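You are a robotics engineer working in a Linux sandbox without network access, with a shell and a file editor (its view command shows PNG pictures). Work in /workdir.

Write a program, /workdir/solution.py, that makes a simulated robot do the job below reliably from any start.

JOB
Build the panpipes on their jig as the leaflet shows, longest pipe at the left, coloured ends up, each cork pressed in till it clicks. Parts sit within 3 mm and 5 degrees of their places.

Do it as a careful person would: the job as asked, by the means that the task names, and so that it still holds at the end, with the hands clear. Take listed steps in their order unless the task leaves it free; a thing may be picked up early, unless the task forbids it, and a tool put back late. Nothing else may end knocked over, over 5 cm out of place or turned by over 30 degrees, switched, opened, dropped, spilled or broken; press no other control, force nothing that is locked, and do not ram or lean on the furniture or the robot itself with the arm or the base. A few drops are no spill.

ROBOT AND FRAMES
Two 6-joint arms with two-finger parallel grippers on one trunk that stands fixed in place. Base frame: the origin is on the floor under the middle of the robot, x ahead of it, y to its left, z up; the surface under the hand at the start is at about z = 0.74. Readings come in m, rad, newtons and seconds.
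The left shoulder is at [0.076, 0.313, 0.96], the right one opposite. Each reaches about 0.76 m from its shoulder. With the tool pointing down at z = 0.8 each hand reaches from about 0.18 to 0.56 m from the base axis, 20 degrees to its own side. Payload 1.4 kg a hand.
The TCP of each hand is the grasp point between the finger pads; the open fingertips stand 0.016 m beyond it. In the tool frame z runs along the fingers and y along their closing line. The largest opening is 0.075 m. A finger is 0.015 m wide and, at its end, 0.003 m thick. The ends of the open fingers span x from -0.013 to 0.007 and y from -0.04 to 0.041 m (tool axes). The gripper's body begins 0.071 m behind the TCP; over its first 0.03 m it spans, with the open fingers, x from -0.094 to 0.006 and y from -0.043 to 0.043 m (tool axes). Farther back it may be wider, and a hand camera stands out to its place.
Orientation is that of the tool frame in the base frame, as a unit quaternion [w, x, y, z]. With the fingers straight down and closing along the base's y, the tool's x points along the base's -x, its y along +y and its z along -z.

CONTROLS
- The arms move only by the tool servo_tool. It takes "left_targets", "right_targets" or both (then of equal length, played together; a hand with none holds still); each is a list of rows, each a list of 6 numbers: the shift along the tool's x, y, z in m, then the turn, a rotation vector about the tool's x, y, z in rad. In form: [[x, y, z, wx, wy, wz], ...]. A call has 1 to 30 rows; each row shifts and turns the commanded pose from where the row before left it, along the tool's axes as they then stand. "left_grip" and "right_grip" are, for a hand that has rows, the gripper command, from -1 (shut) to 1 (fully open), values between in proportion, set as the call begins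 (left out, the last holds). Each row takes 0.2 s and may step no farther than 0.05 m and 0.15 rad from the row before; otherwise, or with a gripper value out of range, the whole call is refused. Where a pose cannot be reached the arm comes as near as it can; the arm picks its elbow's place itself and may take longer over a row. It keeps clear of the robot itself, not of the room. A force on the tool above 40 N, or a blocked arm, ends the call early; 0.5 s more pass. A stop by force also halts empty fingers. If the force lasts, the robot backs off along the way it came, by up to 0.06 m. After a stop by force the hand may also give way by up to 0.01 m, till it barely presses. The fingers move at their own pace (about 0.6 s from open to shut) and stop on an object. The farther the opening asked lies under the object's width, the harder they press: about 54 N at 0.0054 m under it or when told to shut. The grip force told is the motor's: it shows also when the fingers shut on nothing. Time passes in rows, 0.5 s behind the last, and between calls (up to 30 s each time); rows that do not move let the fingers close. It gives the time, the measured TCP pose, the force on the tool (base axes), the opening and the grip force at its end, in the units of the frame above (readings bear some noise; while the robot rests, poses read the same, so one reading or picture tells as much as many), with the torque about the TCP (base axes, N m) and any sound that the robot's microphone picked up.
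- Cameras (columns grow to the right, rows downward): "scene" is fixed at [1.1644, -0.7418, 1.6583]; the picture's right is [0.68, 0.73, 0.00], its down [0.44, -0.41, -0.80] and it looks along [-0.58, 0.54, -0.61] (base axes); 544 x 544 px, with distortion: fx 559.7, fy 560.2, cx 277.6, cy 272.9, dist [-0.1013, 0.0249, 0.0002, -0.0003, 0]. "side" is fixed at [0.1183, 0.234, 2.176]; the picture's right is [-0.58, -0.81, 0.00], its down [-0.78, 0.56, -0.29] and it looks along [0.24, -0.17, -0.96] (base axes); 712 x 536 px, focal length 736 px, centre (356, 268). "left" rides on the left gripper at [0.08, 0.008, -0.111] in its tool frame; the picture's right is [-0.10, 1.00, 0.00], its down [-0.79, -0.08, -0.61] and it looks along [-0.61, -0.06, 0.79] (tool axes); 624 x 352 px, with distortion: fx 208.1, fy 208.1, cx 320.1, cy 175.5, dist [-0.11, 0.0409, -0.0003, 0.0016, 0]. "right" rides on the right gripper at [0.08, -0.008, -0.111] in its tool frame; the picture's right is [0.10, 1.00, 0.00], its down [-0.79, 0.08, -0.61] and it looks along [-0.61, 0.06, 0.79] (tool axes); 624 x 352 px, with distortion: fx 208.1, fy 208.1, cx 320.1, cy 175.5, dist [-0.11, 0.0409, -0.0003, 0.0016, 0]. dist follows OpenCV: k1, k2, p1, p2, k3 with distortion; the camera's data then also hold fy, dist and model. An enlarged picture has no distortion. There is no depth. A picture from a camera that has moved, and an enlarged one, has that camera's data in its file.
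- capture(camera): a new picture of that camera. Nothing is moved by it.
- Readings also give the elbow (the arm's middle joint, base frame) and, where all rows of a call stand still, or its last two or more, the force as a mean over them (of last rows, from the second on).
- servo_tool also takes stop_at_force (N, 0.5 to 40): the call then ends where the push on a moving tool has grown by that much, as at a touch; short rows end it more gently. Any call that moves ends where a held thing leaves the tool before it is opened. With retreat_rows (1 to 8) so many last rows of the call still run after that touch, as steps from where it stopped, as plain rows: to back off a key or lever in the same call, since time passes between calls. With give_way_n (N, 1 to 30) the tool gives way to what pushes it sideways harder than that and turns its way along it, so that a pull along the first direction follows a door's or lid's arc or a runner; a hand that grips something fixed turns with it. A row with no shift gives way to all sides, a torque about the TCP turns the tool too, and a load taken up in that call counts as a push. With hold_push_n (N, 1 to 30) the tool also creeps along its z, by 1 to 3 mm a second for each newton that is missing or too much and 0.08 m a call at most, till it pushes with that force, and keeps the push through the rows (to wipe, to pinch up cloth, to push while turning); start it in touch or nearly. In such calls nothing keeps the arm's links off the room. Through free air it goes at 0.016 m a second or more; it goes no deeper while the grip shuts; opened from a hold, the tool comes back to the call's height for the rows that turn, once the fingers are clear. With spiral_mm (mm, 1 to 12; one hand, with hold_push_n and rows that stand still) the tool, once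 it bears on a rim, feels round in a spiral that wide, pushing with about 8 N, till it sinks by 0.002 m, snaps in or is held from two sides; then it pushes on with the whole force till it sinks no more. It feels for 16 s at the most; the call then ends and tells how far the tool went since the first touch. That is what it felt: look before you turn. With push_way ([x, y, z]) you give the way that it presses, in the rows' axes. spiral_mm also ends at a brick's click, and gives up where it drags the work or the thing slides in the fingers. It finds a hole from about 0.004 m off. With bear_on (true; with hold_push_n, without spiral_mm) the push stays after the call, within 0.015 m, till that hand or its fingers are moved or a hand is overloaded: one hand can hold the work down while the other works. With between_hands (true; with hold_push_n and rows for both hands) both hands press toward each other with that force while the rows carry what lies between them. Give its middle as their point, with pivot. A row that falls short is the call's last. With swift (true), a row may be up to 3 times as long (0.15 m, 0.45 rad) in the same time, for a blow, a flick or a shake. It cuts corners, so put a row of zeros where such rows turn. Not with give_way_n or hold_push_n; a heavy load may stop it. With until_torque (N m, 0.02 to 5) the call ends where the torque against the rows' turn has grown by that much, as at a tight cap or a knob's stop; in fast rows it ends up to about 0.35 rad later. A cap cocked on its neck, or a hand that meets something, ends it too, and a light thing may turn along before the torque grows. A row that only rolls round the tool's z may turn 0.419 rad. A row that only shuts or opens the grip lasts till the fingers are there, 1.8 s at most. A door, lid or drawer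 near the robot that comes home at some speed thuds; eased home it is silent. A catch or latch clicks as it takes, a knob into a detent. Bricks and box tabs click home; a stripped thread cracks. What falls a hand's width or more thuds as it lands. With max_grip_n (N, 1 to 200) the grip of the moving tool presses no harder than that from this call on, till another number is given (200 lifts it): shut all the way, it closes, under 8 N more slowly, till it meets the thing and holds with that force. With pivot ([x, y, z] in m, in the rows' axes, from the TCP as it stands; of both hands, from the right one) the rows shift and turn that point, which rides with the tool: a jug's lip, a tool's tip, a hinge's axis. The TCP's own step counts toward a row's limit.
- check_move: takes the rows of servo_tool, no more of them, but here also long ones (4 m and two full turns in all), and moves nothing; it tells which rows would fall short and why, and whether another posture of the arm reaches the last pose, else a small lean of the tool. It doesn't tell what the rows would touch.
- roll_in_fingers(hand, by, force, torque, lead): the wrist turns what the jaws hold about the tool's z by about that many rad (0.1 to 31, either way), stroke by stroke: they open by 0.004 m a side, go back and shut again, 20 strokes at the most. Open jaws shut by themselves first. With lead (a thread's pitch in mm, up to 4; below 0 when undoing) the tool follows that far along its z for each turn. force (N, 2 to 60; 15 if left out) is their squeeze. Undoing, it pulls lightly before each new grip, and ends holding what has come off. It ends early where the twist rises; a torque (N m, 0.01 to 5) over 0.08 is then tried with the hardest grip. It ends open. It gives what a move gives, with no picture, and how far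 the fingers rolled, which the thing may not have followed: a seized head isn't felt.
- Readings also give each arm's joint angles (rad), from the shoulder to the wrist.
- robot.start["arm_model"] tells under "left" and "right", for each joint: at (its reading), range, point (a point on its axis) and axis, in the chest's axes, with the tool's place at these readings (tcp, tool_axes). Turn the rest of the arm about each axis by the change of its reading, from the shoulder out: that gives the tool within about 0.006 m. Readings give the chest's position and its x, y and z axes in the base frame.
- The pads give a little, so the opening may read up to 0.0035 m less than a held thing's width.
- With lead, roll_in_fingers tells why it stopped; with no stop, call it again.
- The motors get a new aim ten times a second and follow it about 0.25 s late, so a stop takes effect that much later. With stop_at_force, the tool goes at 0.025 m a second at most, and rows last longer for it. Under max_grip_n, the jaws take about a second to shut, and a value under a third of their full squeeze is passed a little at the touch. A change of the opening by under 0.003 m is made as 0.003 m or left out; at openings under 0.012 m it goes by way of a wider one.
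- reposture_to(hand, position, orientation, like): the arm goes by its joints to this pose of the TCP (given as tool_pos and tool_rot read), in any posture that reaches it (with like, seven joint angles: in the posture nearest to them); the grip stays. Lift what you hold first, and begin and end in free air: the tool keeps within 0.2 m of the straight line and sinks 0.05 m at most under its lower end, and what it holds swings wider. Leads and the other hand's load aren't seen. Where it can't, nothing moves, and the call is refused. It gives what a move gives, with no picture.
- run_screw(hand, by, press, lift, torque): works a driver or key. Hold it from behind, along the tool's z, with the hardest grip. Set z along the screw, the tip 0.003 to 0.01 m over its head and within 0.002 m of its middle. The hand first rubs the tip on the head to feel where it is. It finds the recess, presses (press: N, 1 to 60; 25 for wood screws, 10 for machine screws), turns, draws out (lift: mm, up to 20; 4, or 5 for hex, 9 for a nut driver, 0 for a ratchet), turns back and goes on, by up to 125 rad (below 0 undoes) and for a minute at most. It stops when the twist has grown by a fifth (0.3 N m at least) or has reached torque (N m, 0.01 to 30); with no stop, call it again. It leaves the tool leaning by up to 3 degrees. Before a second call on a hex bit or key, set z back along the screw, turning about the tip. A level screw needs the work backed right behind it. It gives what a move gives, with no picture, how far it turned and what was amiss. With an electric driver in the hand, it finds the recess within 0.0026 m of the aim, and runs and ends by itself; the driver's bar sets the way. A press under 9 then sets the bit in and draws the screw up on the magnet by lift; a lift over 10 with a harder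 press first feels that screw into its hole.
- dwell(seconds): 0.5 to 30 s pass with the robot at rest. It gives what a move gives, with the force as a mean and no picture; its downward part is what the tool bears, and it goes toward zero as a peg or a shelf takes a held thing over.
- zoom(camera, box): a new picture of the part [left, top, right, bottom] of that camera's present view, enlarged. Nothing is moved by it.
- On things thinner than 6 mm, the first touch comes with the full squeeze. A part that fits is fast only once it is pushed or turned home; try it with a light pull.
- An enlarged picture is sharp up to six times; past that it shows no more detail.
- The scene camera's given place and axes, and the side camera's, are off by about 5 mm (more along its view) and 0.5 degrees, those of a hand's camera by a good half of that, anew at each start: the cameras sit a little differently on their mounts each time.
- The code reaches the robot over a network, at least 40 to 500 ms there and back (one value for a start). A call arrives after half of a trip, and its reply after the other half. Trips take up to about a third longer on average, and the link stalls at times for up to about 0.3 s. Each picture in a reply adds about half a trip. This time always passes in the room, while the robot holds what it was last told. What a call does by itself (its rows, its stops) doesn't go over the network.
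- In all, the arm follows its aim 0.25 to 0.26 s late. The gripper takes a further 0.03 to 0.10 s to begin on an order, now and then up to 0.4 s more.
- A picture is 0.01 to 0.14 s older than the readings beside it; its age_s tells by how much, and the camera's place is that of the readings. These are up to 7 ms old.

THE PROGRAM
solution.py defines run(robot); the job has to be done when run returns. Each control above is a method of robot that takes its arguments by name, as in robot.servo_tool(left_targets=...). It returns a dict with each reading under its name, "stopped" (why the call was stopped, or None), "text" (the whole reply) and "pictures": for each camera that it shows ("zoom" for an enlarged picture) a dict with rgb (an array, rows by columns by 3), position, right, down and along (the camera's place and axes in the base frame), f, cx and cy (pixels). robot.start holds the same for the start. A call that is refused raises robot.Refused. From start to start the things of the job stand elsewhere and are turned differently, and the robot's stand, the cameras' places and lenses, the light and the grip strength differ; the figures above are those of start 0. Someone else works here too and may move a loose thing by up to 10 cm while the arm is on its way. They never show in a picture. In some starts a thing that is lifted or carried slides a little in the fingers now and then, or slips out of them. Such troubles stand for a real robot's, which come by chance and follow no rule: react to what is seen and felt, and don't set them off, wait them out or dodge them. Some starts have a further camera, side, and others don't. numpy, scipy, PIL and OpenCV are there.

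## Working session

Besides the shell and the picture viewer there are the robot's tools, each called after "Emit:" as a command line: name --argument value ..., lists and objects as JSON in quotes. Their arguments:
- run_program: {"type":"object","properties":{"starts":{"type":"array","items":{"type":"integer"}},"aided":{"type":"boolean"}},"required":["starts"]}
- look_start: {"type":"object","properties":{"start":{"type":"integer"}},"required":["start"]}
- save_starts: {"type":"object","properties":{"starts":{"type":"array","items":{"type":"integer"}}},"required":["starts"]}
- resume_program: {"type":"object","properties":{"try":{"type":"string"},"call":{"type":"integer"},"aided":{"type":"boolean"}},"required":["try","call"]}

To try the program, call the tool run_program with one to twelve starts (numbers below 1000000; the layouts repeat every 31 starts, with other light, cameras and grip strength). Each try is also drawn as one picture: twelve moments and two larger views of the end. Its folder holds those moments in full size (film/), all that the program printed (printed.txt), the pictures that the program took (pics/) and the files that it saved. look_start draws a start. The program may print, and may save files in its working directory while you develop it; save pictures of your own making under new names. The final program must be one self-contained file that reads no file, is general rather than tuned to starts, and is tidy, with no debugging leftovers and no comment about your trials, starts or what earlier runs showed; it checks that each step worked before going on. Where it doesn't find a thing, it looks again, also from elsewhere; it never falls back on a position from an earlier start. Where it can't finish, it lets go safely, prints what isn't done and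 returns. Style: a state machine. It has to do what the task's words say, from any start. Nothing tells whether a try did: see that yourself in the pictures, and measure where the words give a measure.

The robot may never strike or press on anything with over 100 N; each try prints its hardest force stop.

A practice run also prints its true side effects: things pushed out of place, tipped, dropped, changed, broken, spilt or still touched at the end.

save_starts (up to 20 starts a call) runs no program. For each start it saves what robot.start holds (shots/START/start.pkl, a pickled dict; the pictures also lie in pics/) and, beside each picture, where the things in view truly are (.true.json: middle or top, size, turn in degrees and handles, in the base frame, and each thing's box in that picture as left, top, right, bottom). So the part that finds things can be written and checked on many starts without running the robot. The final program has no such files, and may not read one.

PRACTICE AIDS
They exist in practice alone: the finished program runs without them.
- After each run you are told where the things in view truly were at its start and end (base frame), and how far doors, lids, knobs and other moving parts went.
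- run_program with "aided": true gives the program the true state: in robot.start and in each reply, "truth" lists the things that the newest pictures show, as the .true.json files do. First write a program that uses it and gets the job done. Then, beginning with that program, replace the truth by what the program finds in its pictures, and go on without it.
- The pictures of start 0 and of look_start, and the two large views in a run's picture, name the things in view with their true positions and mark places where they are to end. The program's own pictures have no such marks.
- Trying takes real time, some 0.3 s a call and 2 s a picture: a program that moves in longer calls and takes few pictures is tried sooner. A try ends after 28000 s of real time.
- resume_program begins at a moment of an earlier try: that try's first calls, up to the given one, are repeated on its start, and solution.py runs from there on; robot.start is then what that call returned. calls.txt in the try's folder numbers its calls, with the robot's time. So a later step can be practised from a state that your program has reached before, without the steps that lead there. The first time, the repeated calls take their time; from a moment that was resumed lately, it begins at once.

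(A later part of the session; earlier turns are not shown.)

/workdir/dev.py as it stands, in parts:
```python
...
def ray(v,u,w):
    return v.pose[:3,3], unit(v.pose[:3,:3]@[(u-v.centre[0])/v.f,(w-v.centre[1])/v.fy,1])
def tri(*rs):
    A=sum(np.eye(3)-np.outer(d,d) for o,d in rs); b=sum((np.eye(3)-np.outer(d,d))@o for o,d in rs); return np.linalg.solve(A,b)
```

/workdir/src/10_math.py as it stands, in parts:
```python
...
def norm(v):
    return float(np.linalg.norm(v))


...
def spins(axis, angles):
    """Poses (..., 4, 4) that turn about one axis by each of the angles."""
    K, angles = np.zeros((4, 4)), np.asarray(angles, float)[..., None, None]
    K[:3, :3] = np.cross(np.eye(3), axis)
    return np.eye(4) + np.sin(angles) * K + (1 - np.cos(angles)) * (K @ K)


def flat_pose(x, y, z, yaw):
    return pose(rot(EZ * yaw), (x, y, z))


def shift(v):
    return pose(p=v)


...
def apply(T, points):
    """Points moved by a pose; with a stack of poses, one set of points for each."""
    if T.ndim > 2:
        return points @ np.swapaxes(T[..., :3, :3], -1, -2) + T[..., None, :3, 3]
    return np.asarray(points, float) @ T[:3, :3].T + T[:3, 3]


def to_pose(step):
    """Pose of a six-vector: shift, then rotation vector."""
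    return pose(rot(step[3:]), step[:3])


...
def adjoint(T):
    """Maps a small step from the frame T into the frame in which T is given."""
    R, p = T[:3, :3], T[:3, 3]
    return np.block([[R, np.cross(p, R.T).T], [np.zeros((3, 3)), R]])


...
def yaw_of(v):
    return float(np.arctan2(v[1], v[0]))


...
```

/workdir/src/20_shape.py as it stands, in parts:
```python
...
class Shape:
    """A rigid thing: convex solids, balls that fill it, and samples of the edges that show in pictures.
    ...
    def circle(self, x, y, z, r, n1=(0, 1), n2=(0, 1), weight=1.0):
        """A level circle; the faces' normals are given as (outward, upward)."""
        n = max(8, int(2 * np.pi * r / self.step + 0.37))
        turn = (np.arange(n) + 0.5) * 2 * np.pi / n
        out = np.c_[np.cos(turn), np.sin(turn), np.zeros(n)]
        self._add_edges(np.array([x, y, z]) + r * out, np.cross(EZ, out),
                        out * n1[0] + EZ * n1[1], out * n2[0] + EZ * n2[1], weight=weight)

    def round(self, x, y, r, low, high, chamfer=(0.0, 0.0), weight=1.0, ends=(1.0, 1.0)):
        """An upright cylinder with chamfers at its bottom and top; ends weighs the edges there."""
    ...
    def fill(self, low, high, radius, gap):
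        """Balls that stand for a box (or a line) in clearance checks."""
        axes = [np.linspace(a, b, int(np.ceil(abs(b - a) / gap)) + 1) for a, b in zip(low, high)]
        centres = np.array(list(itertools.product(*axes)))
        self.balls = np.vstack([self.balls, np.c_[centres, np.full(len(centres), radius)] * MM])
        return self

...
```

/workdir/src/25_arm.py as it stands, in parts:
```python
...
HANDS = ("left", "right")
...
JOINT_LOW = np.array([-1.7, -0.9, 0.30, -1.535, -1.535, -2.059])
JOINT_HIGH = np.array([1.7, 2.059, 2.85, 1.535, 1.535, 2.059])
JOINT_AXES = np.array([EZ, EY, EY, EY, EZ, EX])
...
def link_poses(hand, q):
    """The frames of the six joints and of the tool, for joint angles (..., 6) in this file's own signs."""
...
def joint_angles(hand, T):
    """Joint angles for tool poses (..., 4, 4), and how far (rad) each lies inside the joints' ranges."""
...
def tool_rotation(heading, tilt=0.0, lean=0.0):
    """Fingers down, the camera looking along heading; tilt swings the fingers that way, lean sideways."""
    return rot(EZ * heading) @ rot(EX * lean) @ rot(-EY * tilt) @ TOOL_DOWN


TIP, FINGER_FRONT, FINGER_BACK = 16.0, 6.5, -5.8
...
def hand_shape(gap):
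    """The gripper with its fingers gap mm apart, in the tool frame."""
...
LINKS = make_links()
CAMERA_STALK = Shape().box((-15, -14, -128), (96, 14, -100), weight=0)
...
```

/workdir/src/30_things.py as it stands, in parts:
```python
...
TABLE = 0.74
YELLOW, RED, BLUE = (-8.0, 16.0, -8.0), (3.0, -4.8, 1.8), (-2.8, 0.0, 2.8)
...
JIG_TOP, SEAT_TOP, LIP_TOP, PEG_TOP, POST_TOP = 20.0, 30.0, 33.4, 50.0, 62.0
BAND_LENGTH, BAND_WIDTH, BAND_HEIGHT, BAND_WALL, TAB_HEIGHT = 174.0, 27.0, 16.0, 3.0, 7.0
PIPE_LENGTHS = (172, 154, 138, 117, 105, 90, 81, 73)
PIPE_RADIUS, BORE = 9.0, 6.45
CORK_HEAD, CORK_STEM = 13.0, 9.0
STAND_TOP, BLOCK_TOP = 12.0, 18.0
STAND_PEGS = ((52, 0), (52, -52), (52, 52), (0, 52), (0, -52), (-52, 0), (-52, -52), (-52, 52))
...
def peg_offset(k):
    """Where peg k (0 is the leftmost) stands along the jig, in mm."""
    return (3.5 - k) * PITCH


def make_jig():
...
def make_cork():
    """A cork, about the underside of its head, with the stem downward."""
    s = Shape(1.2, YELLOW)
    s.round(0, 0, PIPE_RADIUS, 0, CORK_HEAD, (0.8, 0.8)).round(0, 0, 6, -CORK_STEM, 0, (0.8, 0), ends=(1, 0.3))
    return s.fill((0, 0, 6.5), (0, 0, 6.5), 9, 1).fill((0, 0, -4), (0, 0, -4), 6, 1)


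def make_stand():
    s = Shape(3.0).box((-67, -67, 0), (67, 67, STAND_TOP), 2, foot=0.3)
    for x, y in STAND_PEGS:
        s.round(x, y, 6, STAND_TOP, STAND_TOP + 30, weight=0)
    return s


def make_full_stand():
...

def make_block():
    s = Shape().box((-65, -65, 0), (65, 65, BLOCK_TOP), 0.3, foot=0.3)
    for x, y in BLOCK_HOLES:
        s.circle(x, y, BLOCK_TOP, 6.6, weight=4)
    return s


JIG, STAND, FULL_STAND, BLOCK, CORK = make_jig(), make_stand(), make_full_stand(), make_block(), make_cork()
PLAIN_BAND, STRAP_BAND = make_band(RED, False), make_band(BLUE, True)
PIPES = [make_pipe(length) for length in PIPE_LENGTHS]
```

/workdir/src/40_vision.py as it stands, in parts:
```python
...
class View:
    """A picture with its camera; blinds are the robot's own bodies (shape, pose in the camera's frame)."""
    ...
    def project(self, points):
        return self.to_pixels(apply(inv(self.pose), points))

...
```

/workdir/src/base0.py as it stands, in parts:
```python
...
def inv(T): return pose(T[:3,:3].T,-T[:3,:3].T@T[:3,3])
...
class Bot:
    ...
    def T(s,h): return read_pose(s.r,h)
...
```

View /workdir/v/a.png

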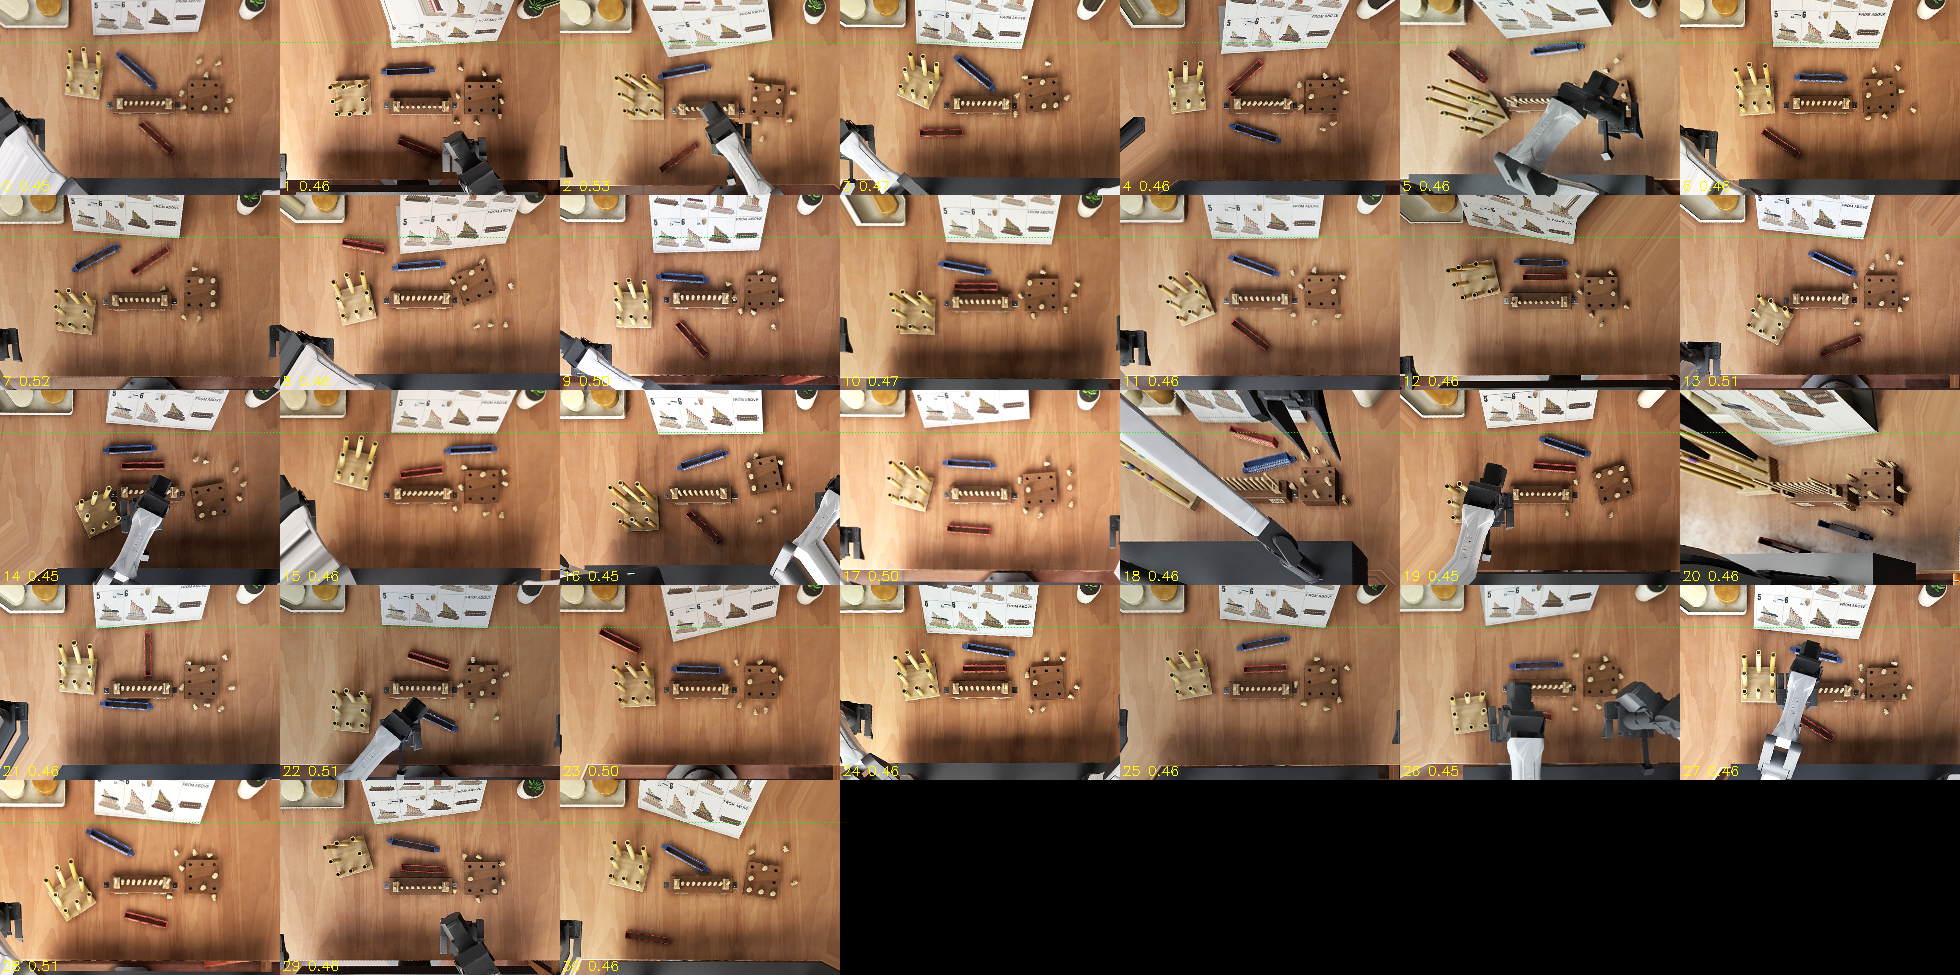

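```bash
cd /workdir; cat > t.py <<'E'
from ba import *
lay=pickle.load(open('v/lay.pkl','rb'))
def corners(v,J):
    g=v.rgb.astype(np.float32); m=g.min(2); sat=(g.max(2)-m)/(g.max(2)+1)
    c=v.project(J[:3,3]+[0.36,-0.03,0.1]); mask=((sat<0.2)&(m>110)).astype(np.uint8)
    mask=cv2.morphologyEx(mask,cv2.MORPH_CLOSE,np.ones((5,5))); n,l=cv2.connectedComponents(mask)
    x,y=c.astype(int); ids=l[max(y-15,0):y+15,max(x-15,0):x+15]; k=np.bincount(ids[ids>0]).argmax()
    hull=cv2.convexHull(np.argwhere(l==k)[:,::-1].astype(np.int32)); return cv2.approxPolyDP(hull,8,True)[:,0]
for s in (0,4,7,3,6,9):
    d=pickle.load(open(f'shots/{s}/start.pkl','rb')); J=lay[s]['jig']
    try:
        vs=[View(d['pictures'][c]) for c in ('side','scene')]; cs=[corners(v,J) for v in vs]
    except Exception as e: continue
    print(s,[len(c) for c in cs])
    for a in cs[0]:
        best=None
        for b in cs[1]:
            P=tri(ray(vs[0],*a),ray(vs[1],*b)); e=norm(vs[0].project(P)-a)
            if 0.7<P[2]<1.05 and (best is None or e<best[0]): best=(e,P)
        if best and best[0]<6: print('   ',best[1],round(best[0],1))
E
python3 t.py
```

```text
0 [6, 4]
    [ 0.749 -0.132  0.759] 1.8
4 [6, 6]
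    [ 0.69  -0.283  0.755] 0.7
    [0.673 0.131 0.741] 1.9
    [ 0.802 -0.279  0.945] 4.2
7 [6, 6]
    [ 0.771 -0.123  0.745] 0.3
    [0.858 0.752 0.723] 2.3
3 [6, 5]
    [ 0.698 -0.078  0.743] 1.6
    [0.718 0.339 0.753] 1.7
    [ 0.837 -0.086  0.998] 4.5
6 [6, 6]
    [ 0.693 -0.096  0.74 ] 1.6
    [0.702 0.323 0.738] 2.1
9 [4, 5]
    [ 0.702 -0.051  0.753] 1.3
    [0.698 0.366 0.741] 2.1
```

```bash
cd /workdir; python3 - <<'E'
p='src/30_things.py'; s=open(p).read()
a=s.index('def make_stand'); b=s.index('def make_block')
s=s[:a]+'''@functools.lru_cache(maxsize=16)
def make_stand(pipes=()):
    """The stand with these pipes on it, as one shape."""
    s = Shape(3.0, YELLOW if pipes else None).box((-67, -67, 0), (67, 67, STAND_TOP), 2, weight=0.5, foot=0.3)
    for k, (x, y) in enumerate(STAND_PEGS):
        if k not in pipes:
            s.round(x, y, 6, STAND_TOP, STAND_TOP + STAND_PEG, weight=0)
            continue
        top = STAND_TOP + PIPE_LENGTHS[k]
        s.round(x, y, PIPE_RADIUS, STAND_TOP, top, ends=(0.3, 1.5)).fill((x, y, 40), (x, y, top - 25), 9, 60)
        s.circle(x, y, top, BORE, weight=3)
        for below in (4.8, 12.8):
            s.circle(x, y, top - below, PIPE_RADIUS, (1, 0), (1, 0), weight=3)
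    return s


def make_leaflet():
    """The sheet on its easel, about the middle of its lower edge; it leans back by LEAFLET_LEAN."""
    s = Shape(6.0, BLUE).box((0, -210, 0), (3, 210, 297))
    return s.fill((0, -170, 25), (0, 170, 25), 5, 50)


'''+s[b:]
s=s.replace("STAND_TOP, BLOCK_TOP = 12.0, 18.0","STAND_TOP, STAND_PEG, BLOCK_TOP = 12.0, 30.0, 18.0\nLEAFLET_LEAN = 30 * DEG")
s=s.replace("JIG, STAND, FULL_STAND, BLOCK, CORK = make_jig(), make_stand(), make_full_stand(), make_block(), make_cork()","JIG, STAND, BLOCK, LEAFLET, CORK = make_jig(), make_stand(), make_block(), make_leaflet(), make_cork()")
open(p,'w').write(s)
p='src/25_arm.py'; s=open(p).read()
s+='''HAND_BULK = Shape().box((-94, -66, -200), (8, 66, -45), weight=0).box((-50, -48, -45), (8, 48, TIP), weight=0)
TRUNK = Shape().box((-150, -420, 700), (175, 420, 870), weight=0).round(0, 0, 45, 870, 2000, weight=0)
'''
open(p,'w').write(s)
E
cat > src/50_belief.py <<'E'


# ---------------------------------------------------------------- what is believed about the world

class Frame:
    """An estimated pose, given in its parent's frame."""

    def __init__(self, parent=None, local=None):
        self.parent, self.local, self.index = parent, local, None

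    @property
    def pose(self):
        return self.parent.pose @ self.local if self.parent else self.local

    def slopes(self):
        return np.eye(6)

    def correct(self, change):
        self.local = self.local @ to_pose(change)


class Chain(Frame):
    """An arm's joints, whose true angles differ from the read ones by an offset and by sag under weight."""

    DOUBT = np.diag(np.r_[1.0, 1.0, 1.0, 2.5, 2.5, 2.0, 0.0, 0.2, 0.3, 0.7, 0.7, 0.0] + 0.01) ** 2 * DEG ** 2
    MASSES = ((1, (0, 0, 0.13), 1.4), (2, (0.12, 0, 0.05), 1.0), (3, (0.07, 0, 0.04), 0.45),
              (4, (0.03, 0, 0), 0.4), (5, (0.08, 0, 0), 0.75))

    def __init__(self, hand):
        super().__init__()
        self.hand, self.errors = hand, np.zeros(12)

    def loads(self, q):
        """The torque of the arm's weight on each joint."""
        frames = link_poses(self.hand, q)
        return np.array([sum(np.cross(apply(frames[i], at) - frames[j][:3, 3], -9.81 * mass * EZ)
                             for i, at, mass in self.MASSES if i >= j) @ (frames[j][:3, :3] @ JOINT_AXES[j])
                         for j in range(6)])

    def bias(self, q):
        return self.errors[:6] + self.errors[6:] * self.loads(q)

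    def read(self, T):
        self.read_q = joint_angles(self.hand, T)[0]
        self.correct(np.zeros(12))

    def slopes(self):
        frames = link_poses(self.hand, self.q)
        axes = np.array([adjoint(inv(frames[6]) @ F)[:, 3:] @ axis for F, axis in zip(frames, JOINT_AXES)]).T
        return np.hstack([axes, axes * self.loads(self.read_q)])

    def correct(self, change):
        self.errors += change
        self.q = self.read_q + self.bias(self.read_q)
        self.local = link_poses(self.hand, self.q)[6]


class Belief:
    """The joint uncertainty of all frames: a Kalman filter over their small errors."""

    def __init__(self):
        self.cov, self.frames = np.zeros((0, 0)), []

    def restart(self, frame, cov):
        """Give a frame this uncertainty, independent of all else."""
        if frame.index is None:
            frame.index = slice(len(self.cov), len(self.cov) + len(cov))
            self.cov = np.pad(self.cov, (0, len(cov)))
            self.frames.append(frame)
        self.loosen(frame, cov, keep=0.0)

    def loosen(self, frame, cov, keep=1.0):
        self.cov[frame.index] *= keep
        self.cov[:, frame.index] *= keep
        self.cov[frame.index, frame.index] += cov

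    def slopes(self, frame):
        result, carry = np.zeros((6, len(self.cov))), np.eye(6)
        while frame:
            result[:, frame.index] += carry @ frame.slopes()
            carry, frame = carry @ adjoint(inv(frame.local)), frame.parent
        return result

    def relation(self, frame, other):
        """How one frame's pose, as seen from another, depends on the errors; and its covariance."""
        slopes = self.slopes(frame) - adjoint(inv(frame.pose) @ other.pose) @ self.slopes(other)
        return slopes, slopes @ self.cov @ slopes.T

    def absorb(self, slopes, before, step, after):
        """Take in that a relation has moved by step, and that its covariance has shrunk from before to after."""
        gain = self.cov @ slopes.T @ np.linalg.inv(before)
        change = gain @ step
        self.cov -= gain @ (before - after) @ gain.T
        self.cov = (self.cov + self.cov.T) / 2
        for frame in self.frames:
            frame.correct(change[frame.index])


class Thing(Frame):
    """Something on the table. It is known while its local pose is not None."""

    def __init__(self, name, shape):
        super().__init__()
        self.name, self.shape, self.placed = name, shape, False

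    @property
    def known(self):
        return self.local is not None and (not isinstance(self.parent, Thing) or self.parent.known)

    @property
    def middle(self):
        return apply(self.pose, (self.shape.low + self.shape.high) / 2)

    def corners(self):
        return apply(self.pose, self.shape.corners())
E
cat > src/60_planning.py <<'E'


# ---------------------------------------------------------------- clearance and paths

FAR = 0.03
TRAVEL_MARGIN = 0.014


class Space:
    """The free space of one arm, with its fingers gap mm apart and, maybe, a load (shape, pose in the tool)."""

    def __init__(self, hand, bodies, gap, load=None):
        self.hand, self.bodies = hand, [(s, inv(T)) for s, T in bodies]
        on_tool = np.vstack([hand_shape(gap).balls, CAMERA_STALK.balls])
        self.own = len(on_tool)
        if load:
            on_tool = np.vstack([on_tool, np.c_[apply(load[1], load[0].balls[:, :3]), load[0].balls[:, 3]]])
        slack = 0.035 * np.maximum(np.linalg.norm(on_tool[:, :3] - EZ * TIP * MM, axis=1) - 0.02, 0)
        slack[self.own:] *= 0.3
        self.groups = [(6, on_tool[:, :3])] + [(j, s.balls[:, :3]) for j, s in LINKS.items() if j > 1]
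        self.radii = np.concatenate([on_tool[:, 3] + slack] + [s.balls[:, 3] + 0.008 for j, s in LINKS.items() if j > 1])

    def clearance(self, qs):
        """For each row of joint angles: the least distance from the table and the bodies, up to FAR."""
        frames = link_poses(self.hand, qs)
        centres = np.concatenate([apply(frames[j], points) for j, points in self.groups], 1).astype(np.float32)
        gaps = centres[..., 2] - TABLE - self.radii
        for shape, back in self.bodies:
            corners = apply(inv(back), shape.corners())
            reach = (self.radii + FAR)[:, None]
            rows, balls = np.nonzero(((centres > corners.min(0) - reach) & (centres < corners.max(0) + reach)).all(-1))
            if len(rows):
                distance = shape.distance(apply(back, centres[rows, balls])) - self.radii[balls]
                gaps[rows, balls] = np.minimum(gaps[rows, balls], distance)
        return np.minimum(gaps.min(1), FAR)

    def cost(self, poses, rises, wanted=0.004, least=0.0008):
        """How awkward each tool pose is, with the way straight up from it; infinite where it can't be done."""
        lifted = np.repeat(poses[None], len(rises), 0)
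        lifted[..., 2, 3] += np.array(rises)[:, None]
        qs, room = joint_angles(self.hand, lifted)
        room = room.min(0)
        cost = np.where(room > 2.5 * DEG, 3 * np.maximum(1 - room / (14 * DEG), 0) ** 2, np.inf)
        cost += 4 * np.maximum(np.abs(qs[0, :, 4]) - 55 * DEG, 0)
        free = np.full(len(poses), FAR)
        for level in qs:
            index = np.flatnonzero(np.isfinite(cost) & (free > least))
            if len(index):
                free[index] = np.minimum(free[index], self.clearance(level[index]))
        return np.where(free > least, cost + 4 * np.maximum(1 - free / wanted, 0) ** 2, np.inf)

    def path(self, start, goal):
        """Joint-space corners of a free way from start to goal, or None. Near its ends it may pass closer."""
        ends = np.array([start, goal])
        end_points = link_poses(self.hand, ends)[6][:, :3, 3]
        end_free = self.clearance(ends)

        def free_share(a, b):
            shares = np.linspace(0, 1, int(np.abs(b - a).max() / 0.02) + 2)[1:]
            qs = a + shares[:, None] * (b - a)
            away = np.linalg.norm(link_poses(self.hand, qs)[6][:, None, :3, 3] - end_points, axis=-1)
            needed = np.minimum((end_free - 0.001 + 0.15 * away).min(1), TRAVEL_MARGIN)
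            blocked = np.flatnonzero(self.clearance(qs) < needed)
            return 1.0 if not len(blocked) else 0.8 * shares[blocked[0]] - 0.8 * shares[0]

        corners = [start, goal] if free_share(start, goal) == 1 else self._grow_trees(start, goal, free_share)
        for _ in range(2 if corners and len(corners) > 2 else 0):
            dense = [a + (b - a) * t for a, b in zip(corners, corners[1:]) for t in (0, 1 / 3, 2 / 3)] + [corners[-1]]
            corners, k = [dense[0]], 0
            while k < len(dense) - 1:
                k = next(j for j in range(len(dense) - 1, k, -1) if j == k + 1 or free_share(dense[k], dense[j]) == 1)
                corners.append(dense[k])
        return corners

    def _grow_trees(self, start, goal, free_share):
        rng = np.random.default_rng(1)
        trees = [[[start]], [[goal]]]
        low, high = np.minimum(JOINT_LOW + 0.05, np.minimum(start, goal)), np.maximum(JOINT_HIGH - 0.05, np.maximum(start, goal))

        def grow(tree, target):
            branch = min(tree, key=lambda b: norm((b[-1] - target) * [1, 1, 0.8, 0.5, 0.4, 0.3]))
            share = free_share(branch[-1], target)
            if share > 0:
                tree.append(branch + [branch[-1] + share * (target - branch[-1])])
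            return share

        for turn in range(500):
            mine, other = trees[turn % 2], trees[1 - turn % 2]
            raised = np.array([0, -0.5, 0.15, 0, 0, 0]) * rng.random()
            target = start + (goal - start) * rng.uniform(-0.1, 1.1, 6) + raised + rng.normal(size=6) * (0.1 + turn / 500)
            if grow(mine, np.clip(target, low, high)) > 0 and grow(other, mine[-1][-1]) == 1:
                return trees[0][-1] + trees[1][-1][-2::-1]
        return None


# ---------------------------------------------------------------- parts and their grips

TIP_CORNERS = np.array([[FINGER_FRONT, 0, TIP], [FINGER_BACK, 0, TIP]])


def tip_grip(tilt, point, overlap, reach):
    """The tool's pose on a part: the fingertips go overlap mm below the point and reach mm beyond it."""
    R = tool_rotation(0, tilt * DEG)
    corners = TIP_CORNERS @ R.T
    side = 1 if tilt >= 0 else -1
    offset = [side * (reach - (side * corners[:, 0]).max()), 0, -overlap - corners[:, 2].min()]
    return pose(R, (np.array(point) + offset) * MM)


class Part(Thing):
    """A thing to be built in. It has grips (tool pose, price), turns that leave it alike, and a seat on the jig."""

    def __init__(self, name, shape, width, grips, turns, seat, entry):
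        super().__init__(name, shape)
        self.width, self.turns, self.seat, self.entry = width, turns, seat, entry * MM
        self.grips = np.array([grip for grip, _ in grips])
        self.prices = np.array([price for _, price in grips])


ROUND_TURNS = spins(EZ, np.arange(36) * 10 * DEG)


def new_band(name, shape, height, entry):
    grips = [(spins(EZ, np.pi / 2) @ tip_grip(tilt, (along, 0, 0), 5, 6), abs(along) / 80 + abs(tilt - 10) / 80)
             for along in (-68, -50, -25, 0, 25, 50, 68) for tilt in (-30, -15, 0, 15, 25, 35, 45)]
    seat = shift(EZ * (height + BAND_HEIGHT / 2) * MM)
    return Part(name, shape, BAND_WIDTH, grips, spins(EZ, [0, np.pi]), seat, entry)


def new_pipe(k):
    length = PIPE_LENGTHS[k]
    grips = [(tip_grip(tilt, (0, 0, length), overlap, 6.3), price + abs(tilt) / 90)
             for tilt in (-60, -45, -30, -15, 0, 15, 30, 45, 60) for overlap, price in ((13, 0.7), (20, 0.0))]
    seat = shift(np.array([0, peg_offset(k), JIG_TOP]) * MM)
    return Part(f"pipe {k + 1}", PIPES[k], 2 * PIPE_RADIUS, grips, ROUND_TURNS, seat, PEG_TOP - JIG_TOP)


def new_cork():
    grips = [(tip_grip(tilt, (0, 0, CORK_HEAD), 11.5 - max(-tilt - 45, 0) / 10, 6.0), abs(tilt) / 90)
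             for tilt in (-70, -60, -50, -45, -30, -15, 0, 15, 30, 45, 55, 65, 75, 90)]
    return Part("cork", CORK, 2 * PIPE_RADIUS, grips, ROUND_TURNS, None, CORK_STEM)


def grip_costs(space, part, T, grips, rises, **how):
    """For each grip on the part at pose T: the least cost, and the tool pose that has it."""
    poses = T @ part.turns[None] @ grips[:, None]
    costs = space.cost(poses.reshape(-1, 4, 4), rises, **how).reshape(poses.shape[:2])
    return costs.min(1), poses[np.arange(len(grips)), costs.argmin(1)]
E
cat > t.py <<'E'
from ba import *
lay=pickle.load(open('v/lay.pkl','rb'))
def lying(x,y,yaw):  # stem toward yaw
    return flat_pose(x,y,TABLE+0.009,yaw)@spins(EY,-np.pi/2)@shift([0,0,-0.002])
def desc(T):
    z=T[:3,2]; return f"h{yaw_of(np.cross(T[:3,1],EZ))/DEG:.0f}/t{np.arccos(-z[2])/DEG:.0f}"
for s in range(int(sys.argv[1]),int(sys.argv[2])):
    t0=time.time()
    tr={json.dumps(t['centre']):t for c in glob.glob(f'shots/{s}/pics/*.true.json') for t in json.load(open(c))['things']}.values()
    J=lay[s]['jig']; J=flat_pose(*J[:2,3],TABLE,0); S=lay[s]['stand']; S=flat_pose(*S[:2,3],TABLE,yaw_of(S[:3,0])); B=lay[s]['block']; B=flat_pose(*B[:2,3],TABLE,yaw_of(B[:3,0]))
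    W={'jig':(JIG,J),'stand':(STAND,S),'block':(BLOCK,B),'trunk':(TRUNK,np.eye(4))}
    parts={'plain':new_band('plain',PLAIN_BAND,30,20),'strap':new_band('strap',STRAP_BAND,62,130)}
    for k in range(8): parts[k]=new_pipe(k); W[k]=(PIPES[k],S@shift(np.r_[STAND_PEGS[k],12]*MM))
    n=0
    for t in tr:
        if 'band' in t['name']: nm=t['name'][:5]; W[nm]=(parts[nm].shape,flat_pose(*t['centre'],(t['yaw']+90)*DEG))
        if 'cork' in t['name']:
            W[f'c{n}']=(CORK,lying(*t['centre'][:2],t['yaw']*DEG) if t['tilt']>45 else flat_pose(*t['centre'][:2],0.758,0)); parts[f'c{n}']=new_cork(); n+=1
    out=[]
    for key in ['plain',3,2,1,0,4,5,6,7,'strap']+[f'c{i}' for i in range(n)]:
        p=parts[key]; others=[v for k,v in W.items() if k!=key]; best=(np.inf,''); cp=cq=np.inf
        if p.seat is None: k=[0,2,4,5,6,7,1,3][int(key[1:])]; p.seat=shift(np.array([0,peg_offset(k),20+PIPE_LENGTHS[k]+3])*MM)
        for h in HANDS:
            a,A=grip_costs(Space(h,others,p.width+9),p,W[key][1],p.grips,(0,0.02,0.045))
            b,Bp=grip_costs(Space(h,others,p.width+5),p,J@p.seat,p.grips,(0,p.entry/2,p.entry+0.02))
            c=a+b+p.prices; i=c.argmin(); cp=min(cp,a.min()); cq=min(cq,b.min())
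            if c[i]<best[0]: best=(c[i],f'{h[0]}{desc(A[i])}>{desc(Bp[i])}')
        if best[0]>3 or len(sys.argv)>3: out.append(f'{key}:{best[0]:.1f} {best[1]} ({cp:.1f},{cq:.1f})'+(f' @{W[key][1][:2,3]}' if cp>5 else ''))
        W[key]=(p.shape,J@p.seat)
    print(s,round(time.time()-t0),' | '.join(out),flush=True)
E
export OMP_NUM_THREADS=1 OPENBLAS_NUM_THREADS=1; python3 t.py 0 1 all;  (python3 t.py 0 16 > v/o1.txt 2>&1 &  python3 t.py 16 31 > v/o2.txt 2>&1; wait); cat v/o1.txt v/o2.txt; cp t.py plantest.py
```

```text
0 1 plain:0.2 lh-133/t15>h-90/t15 (0.0,0.0) | 3:0.2 lh122/t15>h80/t15 (0.0,0.0) | 2:0.3 lh-8/t30>h-100/t30 (0.0,0.0) | 1:0.3 lh-8/t30>h-90/t30 (0.0,0.0) | 0:0.3 lh-8/t30>h-80/t30 (0.0,0.0) | 4:0.2 lh-8/t15>h-90/t15 (0.0,0.0) | 5:0.1 lh72/t0>h-120/t0 (0.0,0.0) | 6:0.2 lh32/t0>h-120/t0 (0.0,0.0) | 7:0.5 lh72/t0>h-120/t0 (0.0,0.0) | strap:1.2 rh49/t35>h90/t35 (0.0,0.0) | c0:inf  (inf,0.0) @[ 0.449 -0.075] | c1:1.2 lh-60/t30>h-100/t30 (0.8,0.0) | c2:0.6 rh9/t40>h-70/t50 (0.0,0.0) | c3:inf  (inf,0.0) @[ 0.502 -0.07 ] | c4:1.0 rh-58/t15>h70/t75 (0.2,0.0) | c5:2.6 rh-48/t46>h-70/t45 (2.1,0.0)
0 1 c0:inf  (inf,0.0) @[ 0.449 -0.075] | c3:inf  (inf,0.0) @[ 0.502 -0.07 ]
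1 2 strap:inf  (0.3,0.0) | c2:inf  (inf,0.0) @[ 0.417 -0.338] | c3:3.4 rh37/t31>h-70/t60 (2.4,0.0) | c5:inf  (inf,0.0) @[ 0.607 -0.183]
2 1 7:inf  (0.0,0.0) | strap:inf  (inf,0.9) @[0.665 0.126] | c5:inf  (inf,0.0) @[ 0.638 -0.144]
3 1 strap:inf  (inf,0.0) @[0.588 0.104] | c0:inf  (inf,0.0) @[ 0.421 -0.06 ] | c3:inf  (2.4,0.0) | c5:inf  (inf,0.0) @[ 0.574 -0.094]
4 1 7:inf  (0.0,0.0) | c0:inf  (inf,0.0) @[ 0.449 -0.176]
5 1 strap:inf  (inf,0.0) @[ 0.674 -0.026] | c3:inf  (inf,0.0) @[ 0.475 -0.113] | c5:inf  (inf,0.0) @[ 0.531 -0.095]
6 1 strap:3.8 lh88/t30>h90/t30 (0.0,0.0) | c0:inf  (inf,0.0) @[ 0.408 -0.055] | c1:inf  (inf,0.0) @[ 0.414 -0.127]
7 1 plain:inf  (1.4,0.0) | 7:inf  (0.0,0.0) | c3:inf  (inf,0.0) @[ 0.558 -0.058] | c5:inf  (inf,0.0) @[ 0.639 -0.189]
8 2 plain:inf  (inf,0.0) @[0.675 0.405] | c5:inf  (inf,0.0) @[0.532 0.054]
9 1 strap:inf  (inf,inf) @[0.597 0.253] | c0:inf  (inf,0.0) @[0.462 0.018] | c1:3.1 lh55/t41>h-120/t50 (1.3,0.0) | c3:inf  (inf,0.0) @[0.517 0.046] | c4:inf  (inf,0.0) @[ 0.512 -0.142]
10 1 plain:inf  (inf,0.0) @[0.526 0.05 ] | c0:inf  (inf,0.0) @[ 0.407 -0.18 ] | c3:4.0 rh37/t0>h80/t90 (2.2,0.0)
11 1 strap:3.8 rh70/t45>h90/t45 (2.5,0.0) | c2:inf  (inf,0.0) @[ 0.4  -0.18] | c3:inf  (inf,0.0) @[ 0.512 -0.033] | c5:inf  (inf,0.0) @[0.565 0.   ]
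12 1 strap:inf  (inf,0.0) @[0.611 0.076] | c0:inf  (inf,0.0) @[ 0.402 -0.125] | c3:inf  (inf,0.0) @[ 0.495 -0.08 ]
13 1 strap:inf  (3.3,0.8) | c0:inf  (inf,0.0) @[ 0.417 -0.014] | c2:inf  (2.1,0.0)
14 2 strap:inf  (inf,0.0) @[0.635 0.152]
15 1 7:inf  (0.0,0.0) | strap:inf  (inf,0.0) @[ 0.64 -0.22] | c0:inf  (inf,0.0) @[ 0.401 -0.16 ] | c3:inf  (inf,0.0) @[ 0.486 -0.182] | c5:inf  (inf,0.0) @[ 0.57  -0.195]
16 2 strap:inf  (0.0,0.0)
17 2 7:inf  (0.0,0.0) | strap:inf  (inf,0.0) @[0.633 0.126] | c0:inf  (inf,0.0) @[ 0.45  -0.099] | c1:inf  (inf,0.0) @[ 0.427 -0.157] | c5:inf  (inf,0.0) @[ 0.567 -0.076]
18 1 plain:inf  (inf,0.0) @[0.677 0.045] | 5:inf  (0.0,0.0) | strap:inf  (0.0,0.0) | c5:inf  (inf,0.0) @[ 0.596 -0.155]
19 1 c3:inf  (inf,0.0) @[ 0.508 -0.063]
20 1 5:4.4 lh53/t0>h-130/t0 (0.0,0.0) | c0:inf  (inf,0.0) @[ 0.412 -0.067] | c4:inf  (inf,0.0) @[ 0.481 -0.287] | c5:3.7 rh125/t31>h-70/t60 (2.4,0.0)
21 1 c1:inf  (inf,0.0) @[ 0.401 -0.182] | c3:inf  (inf,0.0) @[ 0.47  -0.087] | c5:inf  (inf,0.0) @[ 0.567 -0.107]
22 1 7:inf  (0.0,0.0) | c3:inf  (inf,0.0) @[ 0.527 -0.124] | c5:inf  (inf,0.0) @[ 0.625 -0.179]
23 1 plain:inf  (inf,0.0) @[0.702 0.351] | 7:inf  (0.0,0.0) | strap:4.7 rh88/t45>h90/t45 (3.4,0.0) | c5:inf  (inf,0.0) @[ 0.617 -0.116]
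24 1 strap:3.1 rh81/t45>h90/t45 (1.8,0.0) | c5:inf  (inf,0.0) @[ 0.52  -0.104]
25 1 strap:inf  (inf,0.0) @[ 0.645 -0.031] | c2:inf  (inf,0.0) @[ 0.422 -0.335] | c5:3.2 rh-89/t31>h-90/t60 (2.2,0.0)
26 2 c4:inf  (inf,0.0) @[ 0.507 -0.192]
27 2 strap:4.7 rh77/t45>h90/t45 (3.4,0.0) | c0:inf  (inf,0.0) @[ 0.448 -0.083] | c3:inf  (inf,0.0) @[ 0.511 -0.073] | c5:inf  (inf,0.0) @[ 0.557 -0.076]
28 1 strap:inf  (inf,0.0) @[0.678 0.152] | c0:inf  (inf,0.0) @[ 0.463 -0.086] | c2:inf  (inf,0.0) @[ 0.457 -0.26 ] | c3:inf  (inf,0.0) @[ 0.578 -0.129]
29 1 5:inf  (0.0,0.0) | 7:inf  (0.0,0.0) | c0:inf  (inf,0.0) @[ 0.441 -0.154] | c1:inf  (inf,0.0) @[ 0.402 -0.25 ] | c4:inf  (inf,0.0) @[ 0.478 -0.346] | c5:inf  (inf,0.0) @[ 0.573 -0.192]
30 1 strap:inf  (0.0,0.0) | c5:inf  (inf,0.0) @[ 0.59  -0.117]
```

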